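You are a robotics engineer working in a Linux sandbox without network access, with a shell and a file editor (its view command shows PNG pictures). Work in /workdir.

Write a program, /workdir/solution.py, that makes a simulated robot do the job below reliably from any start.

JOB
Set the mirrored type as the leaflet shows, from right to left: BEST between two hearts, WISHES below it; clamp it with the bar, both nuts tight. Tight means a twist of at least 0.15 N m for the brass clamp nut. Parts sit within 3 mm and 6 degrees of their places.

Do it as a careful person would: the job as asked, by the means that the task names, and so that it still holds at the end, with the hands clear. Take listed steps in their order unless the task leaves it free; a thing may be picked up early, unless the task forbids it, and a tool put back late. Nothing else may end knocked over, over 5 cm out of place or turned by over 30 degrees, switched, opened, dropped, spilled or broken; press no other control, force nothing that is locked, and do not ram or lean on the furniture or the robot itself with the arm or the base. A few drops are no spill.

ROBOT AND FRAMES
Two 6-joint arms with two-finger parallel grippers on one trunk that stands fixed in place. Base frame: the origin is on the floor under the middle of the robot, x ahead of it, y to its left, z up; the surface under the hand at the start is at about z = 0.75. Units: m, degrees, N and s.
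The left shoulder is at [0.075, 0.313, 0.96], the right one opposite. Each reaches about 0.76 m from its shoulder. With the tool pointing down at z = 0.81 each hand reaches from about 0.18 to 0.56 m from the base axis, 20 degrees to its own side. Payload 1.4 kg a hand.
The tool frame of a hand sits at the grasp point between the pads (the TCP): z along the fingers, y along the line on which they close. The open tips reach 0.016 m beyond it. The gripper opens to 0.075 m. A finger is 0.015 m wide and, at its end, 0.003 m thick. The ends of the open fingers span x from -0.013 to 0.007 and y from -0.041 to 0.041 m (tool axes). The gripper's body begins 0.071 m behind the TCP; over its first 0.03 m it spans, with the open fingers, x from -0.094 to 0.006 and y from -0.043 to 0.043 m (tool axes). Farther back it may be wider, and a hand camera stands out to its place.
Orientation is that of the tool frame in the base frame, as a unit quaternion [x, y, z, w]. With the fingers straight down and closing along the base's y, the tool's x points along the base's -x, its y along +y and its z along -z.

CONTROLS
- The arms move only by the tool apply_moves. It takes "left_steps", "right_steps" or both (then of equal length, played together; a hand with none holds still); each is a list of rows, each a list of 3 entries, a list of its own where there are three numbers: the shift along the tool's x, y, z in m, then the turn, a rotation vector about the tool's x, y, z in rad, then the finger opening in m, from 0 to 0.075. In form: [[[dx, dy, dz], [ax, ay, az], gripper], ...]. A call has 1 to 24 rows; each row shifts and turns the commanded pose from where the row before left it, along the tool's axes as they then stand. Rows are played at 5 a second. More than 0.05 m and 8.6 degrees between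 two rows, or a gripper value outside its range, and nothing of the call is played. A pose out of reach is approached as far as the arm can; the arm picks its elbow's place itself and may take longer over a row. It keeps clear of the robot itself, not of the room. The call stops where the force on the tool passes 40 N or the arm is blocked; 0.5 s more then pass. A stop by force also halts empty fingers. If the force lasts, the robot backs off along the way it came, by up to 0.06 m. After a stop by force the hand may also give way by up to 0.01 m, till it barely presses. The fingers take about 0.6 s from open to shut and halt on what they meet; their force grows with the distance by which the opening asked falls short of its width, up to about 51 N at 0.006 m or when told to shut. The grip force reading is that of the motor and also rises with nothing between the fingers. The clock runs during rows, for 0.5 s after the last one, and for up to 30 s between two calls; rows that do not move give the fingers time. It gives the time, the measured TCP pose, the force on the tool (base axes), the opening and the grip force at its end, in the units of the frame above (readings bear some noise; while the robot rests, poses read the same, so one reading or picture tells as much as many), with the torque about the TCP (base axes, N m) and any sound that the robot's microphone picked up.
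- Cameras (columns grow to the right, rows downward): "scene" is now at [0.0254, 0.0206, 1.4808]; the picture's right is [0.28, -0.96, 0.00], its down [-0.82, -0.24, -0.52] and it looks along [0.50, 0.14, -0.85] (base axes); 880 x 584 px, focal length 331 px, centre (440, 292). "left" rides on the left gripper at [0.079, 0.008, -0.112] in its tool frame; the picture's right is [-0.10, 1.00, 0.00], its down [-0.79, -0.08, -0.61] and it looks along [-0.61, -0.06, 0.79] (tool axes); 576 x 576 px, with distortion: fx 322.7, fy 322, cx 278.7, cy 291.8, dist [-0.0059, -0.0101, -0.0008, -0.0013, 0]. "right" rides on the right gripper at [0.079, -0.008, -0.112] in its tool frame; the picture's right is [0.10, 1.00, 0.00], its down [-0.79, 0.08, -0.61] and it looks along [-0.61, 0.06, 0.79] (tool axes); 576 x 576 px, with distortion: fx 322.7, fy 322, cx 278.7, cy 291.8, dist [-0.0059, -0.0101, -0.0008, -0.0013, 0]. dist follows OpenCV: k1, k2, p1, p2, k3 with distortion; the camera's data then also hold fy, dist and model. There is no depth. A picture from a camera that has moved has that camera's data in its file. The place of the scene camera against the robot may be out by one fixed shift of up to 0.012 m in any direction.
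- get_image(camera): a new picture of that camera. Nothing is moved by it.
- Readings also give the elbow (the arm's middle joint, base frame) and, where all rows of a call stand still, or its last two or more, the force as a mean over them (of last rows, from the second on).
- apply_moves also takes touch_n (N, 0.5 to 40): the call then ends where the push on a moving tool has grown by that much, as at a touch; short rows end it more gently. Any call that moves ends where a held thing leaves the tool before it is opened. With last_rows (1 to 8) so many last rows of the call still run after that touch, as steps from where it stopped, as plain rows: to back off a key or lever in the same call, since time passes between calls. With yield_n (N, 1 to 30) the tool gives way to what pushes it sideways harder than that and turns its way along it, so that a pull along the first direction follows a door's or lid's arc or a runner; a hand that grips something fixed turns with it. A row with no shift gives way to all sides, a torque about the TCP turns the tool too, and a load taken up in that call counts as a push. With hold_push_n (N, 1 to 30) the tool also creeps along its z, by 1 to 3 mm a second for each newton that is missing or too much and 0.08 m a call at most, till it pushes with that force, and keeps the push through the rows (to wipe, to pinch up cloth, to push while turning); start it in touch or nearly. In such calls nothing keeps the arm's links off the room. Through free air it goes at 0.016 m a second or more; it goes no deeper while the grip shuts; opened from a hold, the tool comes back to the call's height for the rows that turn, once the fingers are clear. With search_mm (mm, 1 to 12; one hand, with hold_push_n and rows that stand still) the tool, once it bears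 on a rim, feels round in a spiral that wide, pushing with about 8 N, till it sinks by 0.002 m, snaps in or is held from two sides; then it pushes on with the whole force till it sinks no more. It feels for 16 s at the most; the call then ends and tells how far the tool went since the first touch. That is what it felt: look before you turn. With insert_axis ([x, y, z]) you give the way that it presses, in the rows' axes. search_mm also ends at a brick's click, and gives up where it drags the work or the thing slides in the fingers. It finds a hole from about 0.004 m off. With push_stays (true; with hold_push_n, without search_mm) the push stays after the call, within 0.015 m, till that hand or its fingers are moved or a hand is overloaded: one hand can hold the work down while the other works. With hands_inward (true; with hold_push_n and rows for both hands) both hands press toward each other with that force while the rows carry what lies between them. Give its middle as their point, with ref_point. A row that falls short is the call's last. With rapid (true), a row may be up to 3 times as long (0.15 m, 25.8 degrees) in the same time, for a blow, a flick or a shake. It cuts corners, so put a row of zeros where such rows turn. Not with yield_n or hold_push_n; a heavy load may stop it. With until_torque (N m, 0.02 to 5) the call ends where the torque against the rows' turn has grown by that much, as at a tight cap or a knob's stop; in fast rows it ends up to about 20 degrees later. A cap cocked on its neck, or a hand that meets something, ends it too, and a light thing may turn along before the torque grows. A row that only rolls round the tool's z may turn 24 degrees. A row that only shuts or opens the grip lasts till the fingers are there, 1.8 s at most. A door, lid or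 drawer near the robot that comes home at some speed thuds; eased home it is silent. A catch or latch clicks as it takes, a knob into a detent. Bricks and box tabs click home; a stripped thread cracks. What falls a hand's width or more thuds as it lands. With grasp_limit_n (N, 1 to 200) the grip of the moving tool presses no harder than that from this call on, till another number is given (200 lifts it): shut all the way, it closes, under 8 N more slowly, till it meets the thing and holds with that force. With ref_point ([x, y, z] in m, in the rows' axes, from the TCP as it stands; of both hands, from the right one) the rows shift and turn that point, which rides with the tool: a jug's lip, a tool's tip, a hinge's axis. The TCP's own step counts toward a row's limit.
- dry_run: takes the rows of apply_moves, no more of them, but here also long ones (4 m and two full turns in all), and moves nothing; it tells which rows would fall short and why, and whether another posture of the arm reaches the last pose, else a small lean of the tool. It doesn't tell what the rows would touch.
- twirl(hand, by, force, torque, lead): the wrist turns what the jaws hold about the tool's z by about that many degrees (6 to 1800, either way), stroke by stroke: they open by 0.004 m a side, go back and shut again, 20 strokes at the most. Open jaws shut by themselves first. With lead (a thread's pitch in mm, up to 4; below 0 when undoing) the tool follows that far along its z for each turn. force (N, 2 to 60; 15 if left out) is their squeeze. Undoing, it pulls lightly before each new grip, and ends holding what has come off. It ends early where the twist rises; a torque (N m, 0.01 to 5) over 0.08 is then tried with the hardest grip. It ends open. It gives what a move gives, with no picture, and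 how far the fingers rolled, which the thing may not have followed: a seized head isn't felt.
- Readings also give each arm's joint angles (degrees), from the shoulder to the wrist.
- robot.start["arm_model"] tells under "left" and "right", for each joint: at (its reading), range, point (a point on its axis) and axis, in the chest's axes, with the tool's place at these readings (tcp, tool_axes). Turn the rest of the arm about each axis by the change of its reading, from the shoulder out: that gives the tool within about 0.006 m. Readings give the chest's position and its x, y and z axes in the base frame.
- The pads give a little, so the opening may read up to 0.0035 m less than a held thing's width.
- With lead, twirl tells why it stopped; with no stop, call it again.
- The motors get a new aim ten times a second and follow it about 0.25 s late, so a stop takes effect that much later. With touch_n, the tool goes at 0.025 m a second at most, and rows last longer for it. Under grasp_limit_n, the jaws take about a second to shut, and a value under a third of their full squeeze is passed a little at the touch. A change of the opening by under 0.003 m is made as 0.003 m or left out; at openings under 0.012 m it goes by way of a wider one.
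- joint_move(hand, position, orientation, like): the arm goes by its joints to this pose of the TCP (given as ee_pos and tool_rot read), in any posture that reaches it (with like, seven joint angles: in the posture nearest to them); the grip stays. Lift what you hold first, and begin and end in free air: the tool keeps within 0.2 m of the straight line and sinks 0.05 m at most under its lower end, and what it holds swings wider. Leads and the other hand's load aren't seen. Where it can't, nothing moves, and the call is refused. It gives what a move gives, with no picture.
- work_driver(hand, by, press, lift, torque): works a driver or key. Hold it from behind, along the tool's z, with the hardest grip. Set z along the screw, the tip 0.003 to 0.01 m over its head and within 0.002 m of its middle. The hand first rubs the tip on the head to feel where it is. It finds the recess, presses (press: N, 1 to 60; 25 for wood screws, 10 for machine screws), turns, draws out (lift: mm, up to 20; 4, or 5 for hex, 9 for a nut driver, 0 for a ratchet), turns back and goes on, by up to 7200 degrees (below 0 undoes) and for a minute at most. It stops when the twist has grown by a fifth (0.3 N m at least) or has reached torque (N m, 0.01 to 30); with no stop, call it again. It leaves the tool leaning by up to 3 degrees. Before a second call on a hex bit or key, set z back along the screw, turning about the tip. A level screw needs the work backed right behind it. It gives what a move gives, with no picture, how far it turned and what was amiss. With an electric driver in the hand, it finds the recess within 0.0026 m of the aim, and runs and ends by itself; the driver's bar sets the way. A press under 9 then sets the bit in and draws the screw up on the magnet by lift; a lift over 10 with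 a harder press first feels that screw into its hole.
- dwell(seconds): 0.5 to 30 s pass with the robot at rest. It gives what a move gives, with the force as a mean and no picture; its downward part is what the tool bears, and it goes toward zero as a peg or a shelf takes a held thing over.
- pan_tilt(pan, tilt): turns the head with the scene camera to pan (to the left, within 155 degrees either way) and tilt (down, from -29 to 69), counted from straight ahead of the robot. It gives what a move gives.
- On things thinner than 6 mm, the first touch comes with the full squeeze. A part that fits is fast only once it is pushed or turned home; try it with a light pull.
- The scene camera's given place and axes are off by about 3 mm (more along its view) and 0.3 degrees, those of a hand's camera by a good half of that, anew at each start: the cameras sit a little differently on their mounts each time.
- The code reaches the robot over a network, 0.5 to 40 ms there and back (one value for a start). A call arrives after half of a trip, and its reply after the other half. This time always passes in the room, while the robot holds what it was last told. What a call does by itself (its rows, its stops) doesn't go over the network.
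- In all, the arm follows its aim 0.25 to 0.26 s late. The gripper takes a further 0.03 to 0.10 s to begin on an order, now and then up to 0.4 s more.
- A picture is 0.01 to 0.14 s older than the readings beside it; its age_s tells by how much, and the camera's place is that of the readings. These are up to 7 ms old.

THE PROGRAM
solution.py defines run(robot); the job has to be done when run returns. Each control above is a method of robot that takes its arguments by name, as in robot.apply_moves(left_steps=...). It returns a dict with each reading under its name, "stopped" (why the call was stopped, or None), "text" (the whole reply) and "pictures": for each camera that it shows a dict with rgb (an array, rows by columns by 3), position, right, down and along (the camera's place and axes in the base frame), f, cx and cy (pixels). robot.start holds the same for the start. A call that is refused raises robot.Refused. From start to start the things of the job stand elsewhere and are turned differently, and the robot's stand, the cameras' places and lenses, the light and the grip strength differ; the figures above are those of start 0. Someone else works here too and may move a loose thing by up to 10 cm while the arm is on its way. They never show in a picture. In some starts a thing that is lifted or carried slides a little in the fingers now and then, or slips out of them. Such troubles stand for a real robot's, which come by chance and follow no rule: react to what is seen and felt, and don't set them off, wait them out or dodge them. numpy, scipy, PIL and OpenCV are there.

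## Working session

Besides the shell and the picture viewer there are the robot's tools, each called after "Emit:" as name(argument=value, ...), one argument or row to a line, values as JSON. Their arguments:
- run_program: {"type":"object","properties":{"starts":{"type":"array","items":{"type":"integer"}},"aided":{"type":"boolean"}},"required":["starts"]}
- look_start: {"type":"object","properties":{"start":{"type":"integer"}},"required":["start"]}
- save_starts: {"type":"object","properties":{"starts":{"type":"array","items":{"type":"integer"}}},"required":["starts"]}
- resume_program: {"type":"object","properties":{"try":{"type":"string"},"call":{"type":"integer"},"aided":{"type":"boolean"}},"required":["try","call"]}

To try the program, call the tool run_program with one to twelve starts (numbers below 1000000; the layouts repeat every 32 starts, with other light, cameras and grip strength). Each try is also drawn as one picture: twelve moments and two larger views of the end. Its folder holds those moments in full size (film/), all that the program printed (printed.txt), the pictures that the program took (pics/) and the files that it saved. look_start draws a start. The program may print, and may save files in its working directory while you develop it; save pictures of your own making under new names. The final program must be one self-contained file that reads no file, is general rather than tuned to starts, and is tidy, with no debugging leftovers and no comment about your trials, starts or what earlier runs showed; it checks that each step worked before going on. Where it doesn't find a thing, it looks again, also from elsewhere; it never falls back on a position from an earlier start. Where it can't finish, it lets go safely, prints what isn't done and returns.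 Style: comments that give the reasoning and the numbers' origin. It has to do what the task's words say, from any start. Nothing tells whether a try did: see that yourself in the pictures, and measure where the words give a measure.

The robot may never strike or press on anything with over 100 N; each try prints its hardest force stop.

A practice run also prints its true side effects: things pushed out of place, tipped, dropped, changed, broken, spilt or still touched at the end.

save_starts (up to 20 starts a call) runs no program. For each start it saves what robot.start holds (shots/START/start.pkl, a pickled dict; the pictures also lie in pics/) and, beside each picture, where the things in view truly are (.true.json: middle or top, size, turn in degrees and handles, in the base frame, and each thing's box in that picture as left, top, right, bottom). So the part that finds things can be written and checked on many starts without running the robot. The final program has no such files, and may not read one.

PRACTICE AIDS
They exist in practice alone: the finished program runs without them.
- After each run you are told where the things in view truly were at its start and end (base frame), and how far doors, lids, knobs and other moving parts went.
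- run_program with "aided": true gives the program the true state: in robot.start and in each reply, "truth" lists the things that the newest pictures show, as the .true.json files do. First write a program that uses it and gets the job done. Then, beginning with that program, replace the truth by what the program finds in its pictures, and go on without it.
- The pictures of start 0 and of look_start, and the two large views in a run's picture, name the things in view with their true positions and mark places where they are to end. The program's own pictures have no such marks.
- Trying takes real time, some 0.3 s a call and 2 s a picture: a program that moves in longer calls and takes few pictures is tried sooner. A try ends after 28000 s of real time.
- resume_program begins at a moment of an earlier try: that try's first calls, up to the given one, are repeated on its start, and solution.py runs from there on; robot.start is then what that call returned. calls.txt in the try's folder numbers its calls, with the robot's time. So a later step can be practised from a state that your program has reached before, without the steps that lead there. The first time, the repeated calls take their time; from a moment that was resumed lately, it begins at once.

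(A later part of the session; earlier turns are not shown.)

```bash
cd /workdir && cat src/g_hand.py src/k_plan.py
```

```text
# ---------------------------------------------------------------- one arm with its hand and camera

OPEN = 0.075
ROW_SHIFT, ROW_TURN = 0.045, 8.0      # a little under what a row may hold
CALL_ROWS = 24
BODY_ROW = 385                        # from here down a hand's camera shows the gripper's body
TRAVEL_MARGIN = 0.012                 # a moving arm lags and cuts corners by about a centimetre
FIRST_JOINT_LAG = np.radians(0.12)    # how far it stops short, from its readings
JOINT_SPRINGS = np.array([80, 80, 80, 10, 10, 10.0])      # N m a radian: force readings over the joints' lag
# dry_run refuses poses in which the hand's outermost points come nearer to the chest than this.
CHEST_FRONT, CHEST_HALF = 0.14, 0.40
BULK = np.array([(104, 0, -128), (92, 0, -105), (-94, 45, -55), (-94, -45, -55), (-44, 45, -130), (-44, -45, -130),
                 (-80, 0, -195), (-8, 0, -195)]) * MM


def nudge(x):
    return pose(rotation(x[3:6]), x[:3])


def hide_hand(view, gap, levels=((17, 0, -12), (-12, -22, -36, -62))):
    view.free[BODY_ROW:] = 0
    for side, part in itertools.product((-1, 1), levels):
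        view.hide(apply(view.tool, finger_points(gap, side, part)), 4)


class Hand:
    """Takes and gives true poses. The readings differ from these by the joints' offsets and a
    shift of the arm's base, which are fitted to pictures of the chase."""

    # Expected sizes: offsets of the six joints, the base's shift and turn, the camera's on its mount.
    ERROR_SIGMA = np.concatenate([np.radians([0.8, 0.8, 0.8, 4, 4, 4]), loose(15, 0.7), loose(1.2, 0.2)])

    def __init__(self, robot, name):
        self.robot, self.name = robot, name
        self.side = 1.0 if name == "left" else -1.0
        self.reply = robot.start
        self.command = read_pose(robot.start, name)
        self.blank = View(robot.start["pictures"][name])      # for its lens and what the hand hides
        self.blank.tool = self.command
        hide_hand(self.blank, OPEN)
        self.mount = inv(self.command) @ self.blank.given
        self.errors = np.zeros(18)
        self.samples = []
        self.gap = OPEN
        self.margin = 0.05
        self.bias = np.zeros(6)       # shift and turn of the command that bring the tool to its aim
        self.part = self.grip = None  # what the hand holds, and the tool's pose in that part's frame
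        self.width = 0.0              # of that part between the fingers
        self.parking, self.parked = pose(tool_down(-20 * self.side), [0.27, 0.44 * self.side, 0.93]), False

    # ---- true poses and readings

    def base(self, errors):
        origin = pose(pos=ARM_BASE[self.name])
        return origin @ nudge(errors[6:12]) @ inv(origin)

    def true_pose(self, q, errors=None):
        errors = self.errors if errors is None else errors
        return self.base(errors) @ forward(self.name, q + errors[:6])

    def joints(self, T):
        """The readings that put the tool at true poses (..., 4, 4), and the room to the arm's limits."""
        q, room = inverse(self.name, inv(self.base(self.errors)) @ T)
        q = q - self.errors[:6]
        return q, np.minimum(room, np.degrees(np.minimum(q - JOINT_LOW, JOINT_HIGH - q).min(-1)))

    def room(self, T):
        """Also to the robot's own body, for which 3 mm count as a degree."""
        points = BULK @ np.swapaxes(T[..., :3, :3], -1, -2) + T[..., None, :3, 3]
        ahead = np.maximum(points[..., 0] - CHEST_FRONT, np.abs(points[..., 1]) - CHEST_HALF).min(-1)
        return np.minimum(self.joints(T)[1], ahead / (3 * MM))

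    @property
    def q(self):
        return inverse(self.name, read_pose(self.reply, self.name))[0]

    @property
    def pose(self):
        return self.true_pose(self.q)

    @property
    def aim(self):
        """The true pose that is commanded."""
        return self.true_pose(inverse(self.name, self.command)[0])

    @property
    def camera_in_tool(self):
        return self.mount @ nudge(self.errors[12:])

    @property
    def opening(self):
        return self.reply[self.name + "_finger_gap"]

    @property
    def holding(self):
        return self.part is not None and abs(self.opening - self.width) < 5 * MM

    def look(self):
        view = View(self.robot.get_image(camera=self.name)["pictures"][self.name])
        view.q = inverse(self.name, view.given @ inv(self.mount))[0]
        view.tool = self.true_pose(view.q)
        view.camera = view.tool @ self.camera_in_tool
        hide_hand(view, self.opening)
        return view

    def learn(self, view, seen, chase):
        """Refits the errors, given that the chase showed at the pose seen in this view."""
        self.samples.append((view.q, inv(view.camera) @ seen))

        def misses(errors):
            mount, out = self.mount @ nudge(errors[12:]), []
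            for q, local in self.samples:
                off = inv(chase) @ self.true_pose(q, errors) @ mount @ local
                # The joints' play leaves about 1 mm and 0.25 degrees that no fixed error explains.
                out.append(np.concatenate([off[:3, 3] / MM, cv2.Rodrigues(off[:3, :3])[0].ravel() / np.radians(0.25)]))
            return np.array(out)

        for _ in range(3):
            miss = misses(self.errors)
            jacobian = np.stack([(misses(self.errors + 1e-5 * d) - miss).ravel() / 1e-5 for d in np.eye(18)], 1)
            weight = np.repeat(1 / (1 + (miss ** 2).mean(1) / 4), 6) if len(miss) > 3 else np.ones(miss.size)
            self.errors = self.errors - np.linalg.solve(
                (jacobian.T * weight) @ jacobian + np.diag(self.ERROR_SIGMA ** -2),
                (jacobian.T * weight) @ miss.ravel() + self.errors / self.ERROR_SIGMA ** 2)

    # ---- moving

    def line(self, start, end, shift=ROW_SHIFT, turn=ROW_TURN):
        """The joints' readings along a straight way, one set a row."""
        count = int(max(1, np.ceil(distance(start, end) / shift), np.ceil(angle(start, end) / turn)))
        return list(self.joints(np.array([between(start, end, (k + 1) / count) for k in range(count)]))[0])

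    def swing(self, a, b):
        """Rows in which each joint turns evenly from readings a to b, which never leaves the reach."""
        poses = [forward(self.name, a + (b - a) * k / 8) for k in range(9)]
        steps = list(zip(poses, poses[1:]))
        count = max(8 * max(max(distance(*s) / ROW_SHIFT, angle(*s) / ROW_TURN) for s in steps),
                    np.degrees(np.abs(b - a)[:4]).max() / ROW_TURN)
        count = int(np.ceil(count - 1e-3))
        return [a + (b - a) * (k + 1) / count for k in range(count)]

    def play(self, path, gap=None):
        """Plays joint readings as rows; a plain number among them is a row that only sets the opening.
        A stop is a failure."""
        self.gap, self.parked = self.gap if gap is None else gap, False
        steps, last = [], self.command
        for item in path if len(path) else [self.gap]:
            if np.isscalar(item):
                self.gap = item
                steps.append((None, item))
                continue
            T = forward(self.name, item)
            count = int(max(1, np.ceil(distance(last, T) / 0.049), np.ceil(angle(last, T) / 8.4)))
            steps += [(between(last, T, (k + 1) / count), self.gap) for k in range(count)]
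            last = T
        for first in range(0, len(steps), CALL_ROWS):
            rows, command = [], self.command
            for T, opening in steps[first:first + CALL_ROWS]:
                # Rows are rounded here, so that the command that is kept is the one that is played.
                step = np.eye(4) if T is None else inv(command) @ T
                shift, turn = step[:3, 3].round(4), rotvec(step[:3, :3]).round(3)
                rows.append([shift.tolist(), turn.tolist(), float(opening)])
                command = command @ pose(rotation(turn), shift)
            self.reply = self.robot.apply_moves(**{self.name + "_steps": rows})
            self.command = command
            if self.reply["stopped"] or "out of reach" in self.reply["text"]:
                why = self.reply["stopped"] or "a pose was out of its reach"
                dbg('   STOP', why, self.reply[self.name + '_ft_torque'])
                self.resync()
                # A part that has just been let go may still be reported as leaving the fingers.
                if "left the tool" in why and self.part is None and self.gap > 0:
                    ahead = [q for q in path if not np.isscalar(q)]
                    return self.play(ahead[np.argmin([np.abs(q - self.q).max() for q in ahead]):] if ahead else [])
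                raise Failure(f"the {self.name} hand was stopped: {why}")

    def resync(self):
        """After a stop of either arm the robot's command isn't known; this sets it to where the tool is."""
        self.command = read_pose(self.reply, self.name)
        try:
            self.reply = self.robot.joint_move(hand=self.name, position=list(self.reply[self.name + "_ee_pos"]),
                                               orientation=list(self.reply[self.name + "_tool_rot"]),
                                               like=list(self.reply[self.name + "_joint angles"]))
        except self.robot.Refused:
            pass

    def go(self, T, gap=None, shift=ROW_SHIFT):
        self.play(self.line(self.aim, T, shift), gap)

    def biased(self, T):
        return pose(rotation(self.bias[3:]) @ T[:3, :3], T[:3, 3] + self.bias[:3])

    def steer(self, T, gap=None, shift=0.01, by_way_of=()):
        """Goes to T in free air and learns the bias of the command. Weight and friction leave the
        tool up to a centimetre off, by much the same in steps of one direction. Returns how far
        over T the tool has come to rest."""
        stops = [self.aim] + [self.biased(stop) for stop in (*by_way_of, T)]
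        path = [q for a, b in zip(stops, stops[1:]) for q in self.line(a, b, shift)]
        if by_way_of:
            path.insert(0, gap)
        else:      # the first joint hardly moves on the way down, so it is led by its friction's angle
            path[-1][0] += FIRST_JOINT_LAG * np.tanh((self.joints(T)[0][0] - self.q[0]) / np.radians(0.1))
        self.play(path, gap)
        now = self.pose
        self.bias = self.bias + 0.7 * np.concatenate([T[:3, 3] - now[:3, 3], rotvec(T[:3, :3] @ now[:3, :3].T)])
        return now[2, 3] - T[2, 3]

    def bearing(self, T, point, force):
        """The command with which the tool stays at T while it presses with this force at this point."""
        q = self.joints(self.biased(T))[0]
        frames = joint_frames(self.name, q + self.errors[:6])
        torques = [(frame[:3, :3] @ axis) @ np.cross(point - frame[:3, 3], force) for frame, axis in zip(frames, JOINT_AXES)]
        return q + torques / JOINT_SPRINGS

    def raised(self, T, by, ahead):
        """Higher up and farther ahead, but drawn in toward the shoulder as far as the reach asks for."""
        inward = unit((ARM_BASE[self.name] - T[:3, 3]) * [1, 1, 0])
        ahead = np.clip(ahead - T[0, 3], 0, 0.1)
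        options = np.array([shifted(T, by * (EZ + pull * inward) + ahead * EX) for pull in (0.0, 0.2, 0.5, 1.0)])
        return options[np.argmax(np.minimum(self.room(options), 8))]

    def route(self, T, world, gap):
        """The lowest way to T that keeps the margin, or else the one that comes nearest to it."""
        start, best = self.aim, (-np.inf, None)
        carried = None if self.part is None else apply(inv(self.grip), self.part.hull)
        low = min(start[2, 3], T[2, 3])
        for rise, ahead in itertools.product((0.0, 0.025, 0.05, 0.08, 0.12), (0.0, 0.36)):
            ends = [self.raised(end, max(0.0, rise - 0.7 * (end[2, 3] - low)), ahead) for end in (start, T)]
            stops = self.joints(np.array([start] + ends + [T]))[0]
            fine = np.concatenate([np.linspace(a, b, 2 + int(np.degrees(np.abs(b - a) * [3, 3, 3, 2, 2, 1]).max() / 5))
                                   for a, b in zip(stops, stops[1:])])
            tools = np.array([self.true_pose(q) for q in fine])
            spare = world.clearance(tools, gap, carried=carried, limit=self.margin + 0.01)
            # Near its ends the way can't have more room than the ends themselves.
            steps = [np.linalg.norm(tools[:, :3, 3] - end[:3, 3], axis=1) for end in (start, T)]
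            wanted = np.minimum(self.margin, np.minimum(spare[0] + 0.2 * steps[0], spare[-1] + 0.2 * steps[1]) - 2 * MM)
            room = self.room(np.concatenate([tools, ends]))
            merit = min(0.0, (spare - wanted).min(), (room.min() - min(4, room[0] - 0.5, self.room(T) - 0.5)) * MM)
            if merit > best[0]:
                best = merit, [q for a, b in zip(stops, stops[1:]) for q in self.swing(a, b)]
            if best[0] == 0:
                break
        if best[0] < -0.6 * self.margin:
            raise Failure(f"there is no free way for the {self.name} hand")
        return best[1]

    def travel(self, T, world, gap=None):
        wide = self.opening if self.part is not None else max(self.gap, self.gap if gap is None else gap)
        self.bias = np.zeros(6)
        self.play(self.route(T, world, wide), gap)

    def park(self, world):
        if not self.parked:
            self.travel(self.parking, world)
            self.parked = True

    def viewpoint(self, target, R, away, lead=25.0):
        """The tool pose at which the camera sees the target from that far, lead degrees off the
        fingers' line; about 25 puts it in the free part of the picture, above the fingertips."""
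        sight = R @ np.array([-np.sin(np.radians(lead)), 0.0, np.cos(np.radians(lead))])
        return pose(R, target - away * sight - R @ self.mount[:3, 3])
# ---------------------------------------------------------------- choosing grips and stopovers
# A part that lies on its side, points the wrong way or is on the wrong arm's side can't go home in
# one grip. It is then put down on the free desk in front of the board and taken anew.

HOVER = 0.045          # from here a grip is looked at; it clears a block of 30 mm
GRIP_STEP = 10         # degrees between the grips round one closing line
TIP = 17 * MM          # from the TCP to the fingertips
SLACK = 12 * MM        # how much wider than a part the fingers come down


def upward(tools):
    """The steepest way up that keeps a part between the open fingers."""
    closing = tools[..., :3, 1]
    return unit(EZ - closing * closing[..., 2:])


def lifted(tools, by):
    tools = tools.copy()
    tools[..., :3, 3] += by * upward(tools)
    return tools


def finger_room(tools, gap, boxes):
    """The distance between the fingers' ends, taken closely, and the boxes."""
    fingers = np.concatenate([finger_points(gap, side, range(17, -14, -3)) for side in (-1, 1)])
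    return gaps(fingers @ np.swapaxes(tools[..., :3, :3], -1, -2) + tools[..., None, :3, 3], boxes, 0.01).min(-1)


class Grips:
    """All grips on one kind of part: tool poses in its frame by jaw, turn and variant."""

    def __init__(self, kind):
        jaws = [jaw._replace(closing=sign * jaw.closing) for sign in (1, -1) for jaw in kind.jaws]
        variants = list(itertools.product(enumerate(kind.depths), kind.asides, kind.tips))
        self.usual = len(kind.asides) * len(kind.tips)      # the second depth, square and in the middle
        self.tools = np.zeros((len(jaws), 360 // GRIP_STEP, len(variants), 4, 4))
        self.costs = np.zeros(self.tools.shape[:3])
        self.widths, self.leans = np.array([jaw.width * MM for jaw in jaws]), np.array([jaw.lean for jaw in jaws])
        for j, jaw in enumerate(jaws):
            for k in range(self.tools.shape[1]):
                approach = about(jaw.closing, k * GRIP_STEP) @ (-EZ if jaw.closing[2] == 0 else EX)
                T = pose(np.stack([np.cross(jaw.closing, approach), jaw.closing, approach], 1), jaw.middle * MM)
                self.tools[j, k] = [pose(about(EY, tip)) @ T @ pose(pos=[aside * MM, 0, depth * MM - TIP])
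                                    for (_, depth), aside, tip in variants]
            # The fingers must not meet the part anywhere but on those faces, as on a block's foot.
            clear = finger_room(self.tools[j], self.widths[j] + (4 + 0.1 * max(kind.tips)) * MM, kind.shape) > 1.8 * MM
            self.costs[j] = np.where(clear & [abs(aside) <= jaw.aside for _, aside, _ in variants], jaw.cost, np.inf)
        self.costs += [0.12 * rank ** 1.5 + 0.02 * abs(aside) + 0.03 * abs(tip) for (rank, _), aside, tip in variants]


GRIPS = {kind: Grips(kind) for kind in (Block, Nut, Bar)}


def strain(hand, tools):
    """The cost of reaching these tool poses from above; one more grip would cost 1."""
    cost = np.full(tools.shape[:-2], np.inf)
    steep = tools[..., 2, 2] < -np.cos(np.radians(52))
    room = np.minimum(hand.room(tools[steep]), hand.room(lifted(tools[steep], HOVER)))
    cost[steep] = np.where(room > 6, 0.8 * np.clip((22 - room) / 16, 0, 1) ** 2 + 0.4 * (1 + tools[steep][:, 2, 2]), np.inf)
    return cost


def obliqueness(hand, tools):
    """The sine of the angle between the vertical and the camera's sight to the fingertips. A picture
    tells a held part's range only to 2 mm, and this share of that goes sideways."""
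    return np.sqrt(1 - (tools[..., 2, :3] @ unit(hand.mount[:3, 3] - TIP * EZ)) ** 2)


def crowding(world, tools, gap, part):
    """The cost of what stands near these tool poses and the way down to them."""
    spare = np.min([world.clearance(lifted(tools, by), gap, [part], limit=0.012) for by in (0, 0.012, 0.026, HOVER)], 0)
    return np.where(spare > 0, 0.6 * np.clip(1 - spare / (4 * MM), 0, 1) ** 2, np.inf)


def grip_costs(hands, world, part, T, slack=SLACK, besides=0.0):
    """For the part at pose T, by hand, jaw, turn and variant, on top of the costs besides."""
    grips = GRIPS[type(part)]
    tools = T @ grips.tools
    costs = np.array([strain(hand, tools) for hand in hands]) + grips.costs + besides
    for j, width in enumerate(grips.widths):
        open_to = np.isfinite(costs[:, j]).any(0)
        if open_to.any():
            costs[:, j, open_to] += crowding(world, tools[j, open_to], width + slack, part)
    return costs


def stopovers(world, part, count=10):
    """Poses in which the part could be put down, at the freest spots, and what each costs."""
    spots = desk_grid(world.chase, (-0.18, -0.12), (-0.27, 0.27))
    others = np.array([other.pose[:2, 3] for other in world.parts if other is not part] + [[0, 0]])
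    length = [0, 0.2 if isinstance(part, Bar) else 0]
    near = np.linalg.norm(np.maximum(np.abs(spots[:, None, :2] - others) - length, 0), axis=2).min(1)
    crowd = np.where(near > 0.045, np.clip((0.11 - near) / 0.06, 0, 1) ** 2, np.inf)
    order = crowd + np.abs(spots[:, 1] - world.chase[1, 3])
    poses, costs = [], []
    for _ in range(count):
        best = order.argmin()
        order = order + 0.3 * np.exp(-(np.linalg.norm(spots - spots[best], axis=1) / 0.04) ** 2)
        if isinstance(part, Nut):
            turns = [(about(EX, flip), 0.0) for flip in (0, 180)]
        elif isinstance(part, Bar):
            turns = [(world.chase[:3, :3] @ about(EZ, yaw), 0.0) for yaw in (0, 180)]
        else:
            stances = [(np.eye(3), 0.0)] + [(about(axis, sign * tilt), 0.3) for axis, tilt in ((EX, 90), (EY, 100.4)) for sign in (1, -1)]
            turns = [(about(EZ, yaw) @ stance, cost) for stance, cost in stances for yaw in range(0, 360, 30)]
        poses += [resting(part, R, spots[best], DESK_Z) for R, _ in turns]
        costs += [crowd[best] + cost for _, cost in turns]
    return np.array(poses), np.array(costs)


class Move:
    """One grip. The fingers come down at approach and turn the part square to them, which gives grip.
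    The part goes home if stopover is None, else it is let go at release to lie there."""

    def __init__(self, cost, hand, approach, grip, width, stopover=None, release=None):
        self.cost, self.hand, self.approach, self.grip, self.width = cost, hand, approach, grip, width
        self.stopover, self.release = stopover, release


def plan(hands, world, part, homing, direct=True):
    """The first move of the cheapest sequence; homing gives the cost of going home with each grip.
    A block whose letter isn't known yet has to stand upright on the desk first."""
    grips = GRIPS[type(part)]
    squared = np.repeat(grips.tools[:, :, ::len(part.tips)], len(part.tips), 2)
    unread = isinstance(part, Block) and part.glyph is None
    places, place_costs = stopovers(world, part)
    upright = np.abs(places[:, 2, 2]) > 0.99
    # At a stopover only the reach and the desk are weighed at first, for one variant of each grip.
    tools = places[:, None, None] @ grips.tools[:, :, grips.usual]
    points, keep = gripper_points(0.035)
    above = (tools[..., 2, :3] @ points[::3].T - keep[::3]).min(-1) + tools[..., 2, 3] > DESK_Z - 2 * MM
    there = np.array([np.where(above, strain(hand, tools), np.inf) for hand in hands], np.float32)
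    # Letting go with a lean is like holding the part by a neighbouring turn of the same jaw.
    steps = np.arange(-4, 5)
    limits = np.where(upright[:, None], grips.leans, np.minimum(grips.leans, GRIP_STEP))[..., None]
    leaning = np.array([np.roll(there, -step, -1) + place_costs[:, None, None]
                        + np.where(abs(step) * GRIP_STEP <= limits, 0.5 * (step * GRIP_STEP / (limits + 1)) ** 2, np.inf)
                        for step in steps], np.float32)
    putting, there = leaning.min(0), there + grips.costs.min(-1) + 1
    remaining = np.where(upright | (not unread), (there + homing.min(-1)[:, None]).min((0, 2, 3)), np.inf)
    for _ in range(3):
        onward = (putting + remaining[:, None, None]).min(1)
        remaining = np.minimum(remaining, (there + onward[:, None]).min((0, 2, 3)))

    taking = grip_costs(hands, world, part, part.pose) + 1
    costs = taking + homing + (0 if direct and not unread else np.inf)
    h, j, k, v = np.unravel_index(costs.argmin(), costs.shape)
    best = Move(costs.min(), hands[h], grips.tools[j, k, v], squared[j, k, v], grips.widths[j])
    bounds = taking + onward[..., None]
    for h, j, k, v in zip(*np.unravel_index(np.argsort(bounds, None)[:80], bounds.shape)):
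        if bounds[h, j, k, v] >= best.cost - 0.05:
            break
        ahead, grip = leaning[:, h, :, j, k] + remaining, squared[j, k, v]
        s, p = np.unravel_index(np.argsort(ahead, None)[:16], ahead.shape)
        turns = tools[p, j, (k + steps[s]) % tools.shape[2], :3, :3] @ grip[:3, :3].T
        releases = np.array([resting(part, R, spot, DESK_Z) for R, spot in zip(turns, places[p, :3, 3])])
        costs = taking[h, j, k, v] + ahead[s, p] + crowding(world, releases @ grip, grips.widths[j] + SLACK, part)
        if costs.min() < best.cost:
            best = Move(costs.min(), hands[h], grips.tools[j, k, v], grip, grips.widths[j],
                        places[p[costs.argmin()]], releases[costs.argmin()])
    return best
```

```bash
cd /workdir && cat src/j_find.py src/l_handle.py
```

```text
# ---------------------------------------------------------------- finding parts in pictures

REACH_PX = 4.0      # an edge this far from the model's no longer counts
BORDER = 80


def trace(view):
    """Gives the view its sharp edges, and for 8 directions a map of the nearness (0 to 255) of one."""
    if view.nearness is not None:
        return
    weighted = view.channels[..., :2] * np.float32([1.0, 0.85])
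    gx, gy = (cv2.Sobel(weighted, cv2.CV_32F, *d, scale=0.125) for d in ((1, 0), (0, 1)))
    size = np.hypot(gx, gy)
    # A shadow's slope stays when it is blurred; a real edge's falls to half.
    sharp = size - np.hypot(cv2.GaussianBlur(gx, (0, 0), 2.0), cv2.GaussianBlur(gy, (0, 0), 2.0))
    warm = sharp[..., 1] > sharp[..., 0]
    gx, gy, sharp = (np.where(warm, a[..., 1], a[..., 0]) for a in (gx, gy, sharp))
    grain = np.median(np.abs(sharp[view.free > 0])) * np.maximum(1.0, 90 / view.smooth[..., 1])
    view.edges = (cv2.Canny((gx * 4000).astype(np.int16), (gy * 4000).astype(np.int16), 60, 120, L2gradient=True) > 0) \
        & (sharp > 0.004 + 2.0 * grain) & (view.free > 0)
    direction = np.arctan2(gy, gx) / (np.pi / 8)
    maps = []
    for k in range(8):
        far = cv2.distanceTransform((~(view.edges & (np.abs((direction - k + 4) % 8 - 4) < 1.1))).astype(np.uint8), cv2.DIST_L2, 3)
        maps.append(np.where(view.free > 0, 255 * np.maximum(0, 1 - far / REACH_PX), UNKNOWN).astype(np.uint8))
    view.nearness = np.pad(maps, ((0, 0), (BORDER, BORDER), (BORDER, BORDER)), constant_values=UNKNOWN)


UNKNOWN = 100      # what a hidden edge counts: more than bare wood, less than a match


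def nearness(view, points, tangents, shifts):
    """The nearness of a like edge for each point and each shift in whole pixels."""
    px = view.project(points)
    along = view.project(points + 0.2 * MM * tangents) - px
    bins = np.rint(np.arctan2(along[:, 1], along[:, 0]) / (np.pi / 8) + 4).astype(int) % 8
    _, h, w = view.nearness.shape
    x, y = np.clip(np.rint(px).astype(int) + BORDER, 0, [w - 1, h - 1]).T
    return view.nearness.take(((bins * h + y) * w + x)[:, None] + (shifts[:, 1] * w + shifts[:, 0]), mode="clip")


def square(reach, step):
    line = np.arange(-int(reach / step + 1e-6), int(reach / step + 1e-6) + 1) * step
    return np.stack(np.meshgrid(line, line), -1).reshape(-1, 2)


def sweep(views, kind, poses, moves):
    """How well the kind's outline fits in each of the poses, shifted by each of the moves."""
    total, count, middle = np.zeros((len(poses), len(moves))), np.zeros(len(poses)), poses[:, :3, 3].mean(0)
    for view in views:
        eyes = np.einsum("nij,ni->nj", poses[:, :3, :3], view.camera[:3, 3] - poses[:, :3, 3])
        which, edge = np.nonzero(kind.visible(kind.coarse, eyes[:, None]))
        points, tangents = (np.einsum("nij,nj->ni", poses[which, :3, :3], kind.coarse[edge, k:k + 3]) for k in (0, 3))
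        shifts = np.rint(view.project(middle + moves) - view.project(middle)).astype(int)
        values = nearness(view, points + poses[which, :3, 3], tangents, shifts)
        total += np.add.reduceat(values, np.searchsorted(which, np.arange(len(poses))), dtype=np.uint16)
        count += np.bincount(which, minlength=len(poses))
    return total / count[:, None] / 255


FACE_STEP = 0.5 * MM
FACE_LINE = (np.arange(52) - 25.5) * FACE_STEP
FACE = np.stack(np.broadcast_arrays(FACE_LINE[:, None], FACE_LINE[None, :], 14.6 * MM), -1)


def letter_template(outlines):
    sheet = np.full((42 * 8, 38 * 8), 255, np.uint8)      # 21 by 19 mm of the face, drawn 8 times as fine
    cv2.fillPoly(sheet, [np.rint(o[:, 1::-1] / FACE_STEP * 8 + [151.5, 167.5]).astype(np.int32) for o in outlines], 0)
    return cv2.GaussianBlur(cv2.resize(sheet, (38, 42), interpolation=cv2.INTER_AREA).astype(np.float32), (0, 0), 1.1)


TEMPLATES = {name: letter_template(outlines) for name, outlines in OUTLINES.items()}


def read_letter(T, views):
    """The glyph, its match (1 is perfect), the pose with the glyph the right way up, and the weight of
    the evidence; the weight is 0 where no view shows the face."""
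    names, matches, weight = list(TEMPLATES), np.zeros((2, len(TEMPLATES))), 0.0
    for view in views:
        sight = apply(inv(T), view.camera[:3, 3]) - EZ * LETTER_TOP * MM
        px = view.project(apply(T, FACE))
        if unit(sight)[2] > 0.3 and view.sees(px[8:-8, 8:-8], 1).mean() > 0.95:
            face = view.sample(view.smooth[..., 1], px)
            trust = (unit(sight)[2] * 0.2 / np.linalg.norm(sight)) ** 2
            matches += trust * np.array([[cv2.matchTemplate(image, TEMPLATES[name], cv2.TM_CCOEFF_NORMED).max() for name in names]
                                         for image in (face, face[::-1, ::-1].copy())])
            weight += trust
    turned, best = np.unravel_index(matches.argmax(), matches.shape)
    return names[best], matches.max() / max(weight, 1e-6), T @ HALF_TURN if turned else T, weight


def support(part, views):
    """How well the views bear the part out, from 0 to 1: the share of its edges that show, less the
    edges within its outline that it doesn't explain. Each view may be off by 2 pixels."""
    total, count, shifts = 0.0, 0.0, square(2, 1)
    for view in views:
        edges = part.edges(apply(inv(part.pose), view.camera[:3, 3]))
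        edges = edges[view.sees(view.project(apply(part.pose, edges[:, :3])))]
        if len(edges) < 25:
            continue
        values = nearness(view, apply(part.pose, edges[:, :3]), edges[:, 3:6] @ part.pose[:3, :3].T, shifts) / 255
        shares = np.clip(2.2 * values - 0.9, 0, 1).mean(0)
        total, count = total + shares.max() * len(edges), count + len(edges)
    return total / (count + 8)


def slid(views, T, reach=12):
    """A bar's pose, moved lengthwise by up to reach mm to where its ends fit best."""
    along = np.arange(-reach, reach + 0.1, 0.5)
    poses = np.array([T @ pose(pos=y * MM * EY) for y in along])
    return poses[np.argmax(sweep(views, Bar, poses, np.zeros((1, 3)))[:, 0] - 0.0005 * np.abs(along))]


def refine(part, views, sigma=loose(3, 8), radii=(4, 3, 2)):
    """Fits the part's pose, reads a block's letter, and returns the support."""
    prior = part.pose
    part.pose = fit_pose(views, part.edges, part.pose, sigma, radii)[0]
    if isinstance(part, Bar):
        part.pose = fit_pose(views, part.edges, slid(views, part.pose), sigma, (3, 2))[0]
    if isinstance(part, Block):
        glyph, match, T, weight = read_letter(part.pose, views)
        if weight > max(0.1, 1.2 * part.evidence) and match > 0.7:
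            part.glyph, part.evidence = glyph, weight
            part.pose = fit_pose(views, part.edges, T, sigma, (3, 2), prior=prior @ inv(part.pose) @ T)[0]
        elif weight > 0.5 and match < 0.7:
            return support(part, views) - 0.15
    return support(part, views)


def settled(part):
    """The part's pose, made to lie exactly in a stance if it is within 6 degrees of it."""
    T = part.pose.copy()
    for (stance, _), mirror in itertools.product(part.stances, SIGNS):
        level = stance[2] * (mirror if isinstance(part, Nut) else [*mirror[:2], 1])
        if T[2, :3] @ level > np.cos(np.radians(6)):
            T[:3, :3] = T[:3, :3] @ rotation(np.cross(level, T[2, :3]))
    if isinstance(part, Nut):      # it looks the same in any turn about its axis, so x is made level
        x = unit(np.cross(EZ, T[:3, 2]) + 1e-3 * T[:3, 0] * [1, 1, 0])
        T[:3, :3] = np.stack([x, np.cross(T[:3, 2], x), T[:3, 2]], 1)
    return T


def resting(kind, R, spot, floor):
    return pose(R, [spot[0], spot[1], floor - (kind.hull @ R[2]).min()])


def resting_poses(kind, world, spot, reach, step=10):
    """How a part of this kind can lie near the spot: flat, or leaning on an edge."""
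    x, y, _ = apply(inv(world.chase), spot)
    beyond = {(-1, 0): -0.065 - x, (1, 0): x - 0.125, (0, 1): y - 0.33, (0, -1): -0.33 - y}
    floors = [(z, np.eye(3)) for z in np.unique(world.floor(spot + square(0.7 * reach, 0.7 * reach) @ [EX, EY]))]
    for out, gap in beyond.items():
        if gap == max(beyond.values()) and abs(gap - 0.012) < reach:
            axis = world.chase[:3, :3] @ np.cross(EZ, [*out, 0])
            floors += [(DESK_Z, about(axis, tilt)) for tilt in ((23,) if kind is Block else (25, 47))]
    if (np.abs([x, y]) < CHASE_HALF).all():      # with one edge in a pocket, or on the type
        floors += [(CHASE_Z - 5 * MM, world.chase[:3, :3] @ about(sign * axis, 20) @ world.chase[:3, :3].T)
                   for axis in (EX, EY) for sign in (1, -1)]
    poses = []
    for (z, lean), (stance, period) in itertools.product(floors, kind.stances):
        for yaw in range(0, max(period, 1), step):
            R = lean @ about(EZ, yaw) @ stance
            poses.append(resting(kind, R, spot, z))
    return np.array(poses)


def showing(views, spot, most=4):
    """The views that show the spot's surroundings, the most complete and nearest first."""
    around = spot + np.column_stack([square(0.02, 0.01), np.zeros(25)])
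    seen = [(view.sees(view.project(around)).mean(), np.linalg.norm(view.camera[:3, 3] - spot), view) for view in views]
    return [view for share, away, view in sorted(seen, key=lambda s: s[1] / (s[0] + 0.01) ** 2) if share > 0.6 and away < 0.42][:most]


def warmth(part, views):
    """The colour that the part shows. Wood and brass are warm; patterns in the carpet or the paper aren't."""
    inner = apply(part.pose, 0.7 * part.hull)
    return np.median([np.percentile(view.sample(view.channels, view.project(inner))[:, 1], 60) for view in views])


def identify(views, world, spot, kinds=(Block, Nut), reach=0.018):
    """The part that fits best near the spot, and its support."""
    views, best = showing(views, spot), (0.0, None)
    moves = np.column_stack([square(reach, 2 * MM), np.zeros(len(square(reach, 2 * MM)))])
    for kind in kinds if views else ():
        poses = resting_poses(kind, world, spot, reach)
        scores = sweep(views, kind, poses, moves)
        tried = []
        for k in np.argsort(-scores.max(1)):
            T = shifted(poses[k], moves[scores[k].argmax()])
            if scores[k].max() < max(0.42, scores.max() - 0.1) or len(tried) == (6 if kind is Block else 2):
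                break
            if all(min(angle(T, other), angle(T @ HALF_TURN, other)) > 13 or distance(T, other) > 6 * MM for other in tried):
                tried.append(T)
                part = kind(T)
                part.screens = world.type_boxes
                merit = refine(part, views) * (warmth(part, views) > kind.warmth)
                best = max(best, (merit, part), key=lambda b: b[0])
    return best


def clutter(view, world, parts):
    """The length of unexplained edge per area round each pixel, in 1/pixel."""
    trace(view)
    clean = view.without(world.scenery)
    # The chase is grey but for its arrow, so what is warmer in colour there lies on it.
    top = view.without(placed(world.chase, [box((-44, -124, -1), (44, 124, 0))]), 0).free < view.free
    if top.any():
        warm = top & (view.channels[..., 1] > np.percentile(view.channels[..., 1][top], 10) + 0.4)
        clean.free |= cv2.dilate(warm.astype(np.uint8), np.ones((7, 7), np.uint8)) & view.free
        clean.hide(apply(world.chase, ARROW), 6)
    for part in parts:
        clean.hide(apply(part.pose, part.hull), 5)
    for line in world.lines:
        local = apply(inv(view.camera), line)
        cv2.polylines(clean.free, [np.rint(view.pixels(local[local[:, 2] > 0.03])).astype(np.int32)], False, 0, 9)
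    return cv2.GaussianBlur((view.edges * clean.free).astype(np.float32), (0, 0), 11)


def discover(views, world, spots, log=None):
    """Adds to the world the parts that the views show near these spots."""
    cells = np.unique(np.rint((spots[:, None, :2] + square(0.02, 0.004)).reshape(-1, 2) / 0.004), axis=0) * 0.004
    cells = cells @ [EX, EY]
    cells = cells[apply(inv(world.chase), cells)[:, 0] > DESK_FRONT + 0.008]
    cells[:, 2] = np.maximum(world.floor(cells) + 0.009, DESK_Z + 0.018)
    pixels = [view.project(cells) for view in views]
    ranges = np.array([np.linalg.norm(cells - view.camera[:3, 3], axis=1) for view in views])
    seen = np.array([view.sees(px, 10) for view, px in zip(views, pixels)]) & (ranges < 0.42)
    untried, found, busy = np.ones(len(cells), bool), [], None
    for _ in range(40):
        if busy is None:
            busy = np.array([view.sample(clutter(view, world, world.parts), px) * view.focal[0] for view, px in zip(views, pixels)])
            busy = (np.sqrt(busy / ranges * MM) * seen).sum(0) ** 2 / (seen.sum(0) + 0.2) ** 2
        best = np.argmax(busy * untried)
        if busy[best] * untried[best] < 0.03:
            break
        merit, part = identify(views, world, cells[best])
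        apart = part is not None and all(distance(part.pose, other.pose) > 0.016 for other in world.parts)
        if log is not None: log.append((busy[best], cells[best], merit, part, apart))
        if merit > 0.55 and apart:
            part.pose = settled(part)
            part.merit = merit - 0.1 * sum(distance(part.pose, doubt) < 0.012 for doubt in world.doubts)
            world.parts.append(part)
            found.append(part)
            busy = None
        untried &= np.linalg.norm(cells - cells[best], axis=1) > 0.014
    return found
# ---------------------------------------------------------------- taking and putting down

HELD_MERIT = 0.5      # the support from which a held part counts as seen; most have 0.6 to 0.8


class Changed(Failure):
    """A part isn't where or what it was thought to be, so the plan is made anew."""


class Lost(Failure):
    """A part has to be looked for anew."""

    def __init__(self, part, why="isn't where it should be"):
        super().__init__(f"the {part.name} {why}")
        self.part = part


def check_place(view, part, reach=0.014):
    """Finds the part anew in a close view. Returns the support."""
    trace(view)
    moves = np.column_stack([square(reach, 1 * MM), np.zeros(len(square(reach, 1 * MM)))])
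    poses = np.array([pose(about(EZ, turn) @ part.pose[:3, :3], part.pose[:3, 3]) for turn in range(-15, 16, 5)])
    scores = sweep([view], type(part), poses, moves) - 0.04 * np.linalg.norm(moves, axis=1) / reach
    starts = [part.pose] + [shifted(poses[k], moves[scores[k].argmax()]) for k in np.argsort(-scores.max(1))[:3]]
    if isinstance(part, Bar):      # its long edges fit as well after it has been moved lengthwise
        starts.append(slid([view], part.pose, 110))
    trials = []
    for start in starts:
        trial = copy.copy(part)
        trial.pose = start
        # One view tells little about the range; the height is known better from what the part lies on.
        trials.append((refine(trial, [view], loose(3 - 2.2 * np.abs(start[2, :3]), 2 + 4 * np.abs(start[2, :3]))), trial))
    merit, trial = max(trials, key=lambda t: t[0])
    if merit > 0.5:
        part.pose, part.glyph, part.evidence, part.merit = settled(trial), trial.glyph, trial.evidence, merit
    return merit


def descend(hand, T, gap=None, heights=(0.025, 0.012, 0.0)):
    for height in heights:
        hand.steer(lifted(T, height), gap)


def take(move, world, part):
    hand, before, glyph = move.hand, part.pose, part.glyph
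    hand.travel(lifted(before @ move.approach, HOVER), world, min(OPEN, move.width + 0.035))
    part.screens = world.type_boxes
    if check_place(hand.look(), part) < 0.5:
        raise Lost(part)
    if isinstance(part, Nut):      # keep the grip's heading, whatever the turn of the fitted frame
        spins = np.array([part.pose @ pose(about(EZ, turn)) for turn in range(0, 360, 3)])
        part.pose = spins[np.argmin([angle(spin, before) for spin in spins])]
    T = part.pose @ move.approach
    spare = world.clearance(np.array([T, lifted(T, 0.015)]), move.width + SLACK, [part]).min()
    if (part.glyph != glyph or angle(before, part.pose) > 12 or distance(before, part.pose) > 0.02
            or hand.room(T) < 4 or spare < -1.5 * MM):
        raise Changed(f"the {part.name} lies otherwise than it seemed")
    descend(hand, T, move.width + SLACK)
    if distance(hand.pose, T) > 3 * MM:
        hand.steer(T)
    off = inv(T) @ hand.pose
    dbg('   reached', off[:3, 3] * 1000)
    if distance(hand.pose, T) > 4 * MM:      # the fingers have come down on something
        raise Lost(part)
    hand.play([0.0] * 3)
    if not -4 * MM < hand.opening - move.width < 2.5 * MM:
        dbg('   opening', hand.opening)
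        let_go(hand, max(move.width, hand.opening))
        raise Lost(part)
    # The fingers centre the part and turn it square to them; the rest stays as it was reached.
    hand.grip = move.grip @ pose(rotation(rotvec(off[:3, :3]) * EY), off[:3, 3] * [1, 0, 1])
    hand.part, hand.width, part.screens = part, move.width, ()
    world.parts.remove(part)
    hand.go(lifted(hand.aim, HOVER), shift=0.02)
    check_held(hand, hand.look(), world)


def check_held(hand, view, world):
    """Fits the grip to the view, and returns the support. Between the flat pads a part may slide by
    some millimetres, but it keeps its turn, which one picture tells far worse than the taking did."""
    part, grip = copy.copy(hand.part), hand.grip
    if not hand.holding:
        raise Failure(f"the {part.name} has slipped out of the {hand.name} hand")
    view = copy.copy(view)
    view.free, view.nearness = np.ones_like(view.free), None
    view.free[BODY_ROW:] = 0
    trace(view)
    half = hand.width / MM / 2
    fingers = placed(view.tool, [box((-60, side * (half + 0.3), -60), (6.5, side * (half + 9), 16)) for side in (-1, 1)])
    part.pose, part.screens = view.tool @ inv(grip), fingers + world.type_boxes
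    eye = apply(inv(part.pose), view.camera[:3, 3])
    across = unit(np.cross(grip[:3, 1], eye - apply(grip, 0.01 * EZ)))
    axes = np.stack([across, grip[:3, 1], np.cross(across, grip[:3, 1])], 1)      # the last one toward the camera
    edges = part.edges(eye)
    if len(edges) < 25:
        return 0.0
    moves = square(9, 0.4)
    moves = moves[np.abs(moves[:, 1]) < 3]
    places = apply(part.pose, moves @ axes[:, :2].T * MM)
    shifts = np.rint(view.project(places) - view.project(part.pose[:3, 3])).astype(int)
    scores = nearness(view, apply(part.pose, edges[:, :3]), edges[:, 3:6] @ part.pose[:3, :3].T, shifts).mean(0) / 255
    part.pose = pose(part.pose[:3, :3], places[np.argmax(scores - np.abs(moves) @ [0.004, 0.01])])
    part.pose = fit_pose([view], part.edges, part.pose, loose((1, 1, 2), 0.01), (3, 2, 2), axes=axes)[0]
    merit = support(part, [view])
    if merit > HELD_MERIT:
        hand.grip = inv(part.pose) @ view.tool
    return merit


def let_go(hand, width, slack=SLACK):
    """Takes the load off the arm, opens and rises."""
    hand.go(hand.biased(hand.pose))
    hand.play([], width + slack)
    hand.part = None
    hand.go(lifted(hand.aim, HOVER), shift=0.015)


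def set_aside(hand, world):
    """A move that puts what the hand holds down on the desk in any stance."""
    places, costs = stopovers(world, hand.part)
    tools = places @ hand.grip
    costs = costs + strain(hand, tools)
    near = np.flatnonzero(np.isfinite(costs))
    # Where the fingers stick out under the part, they come down on the desk before it does.
    for height in (3 * MM, 8 * MM) if len(near) else ():
        total = costs[near] + crowding(world, lifted(tools[near], height), hand.width + SLACK, hand.part)
        if np.isfinite(total.min()):
            return Move(total.min(), hand, hand.grip, hand.grip, hand.width, *places[[near[total.argmin()]] * 2])
    raise Failure(f"there is no place to put the {hand.part.name} down")


def put_down(move, world):
    hand, part = move.hand, move.hand.part
    hand.travel(lifted(move.release @ hand.grip, HOVER), world)
    check_held(hand, hand.look(), world)
    T = move.release @ hand.grip
    descend(hand, T, heights=(0.025, 0.012, 0.003))
    hand.play([hand.bearing(T, T[:3, 3], -push * EZ) for push in (0, 1.5, 2.5)])
    part.pose = move.stopover
    world.parts.append(part)
    let_go(hand, move.width)
    hand.play([], min(OPEN, move.width + 0.035))
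    if check_place(hand.look(), part) < 0.5:
        raise Lost(part)
```

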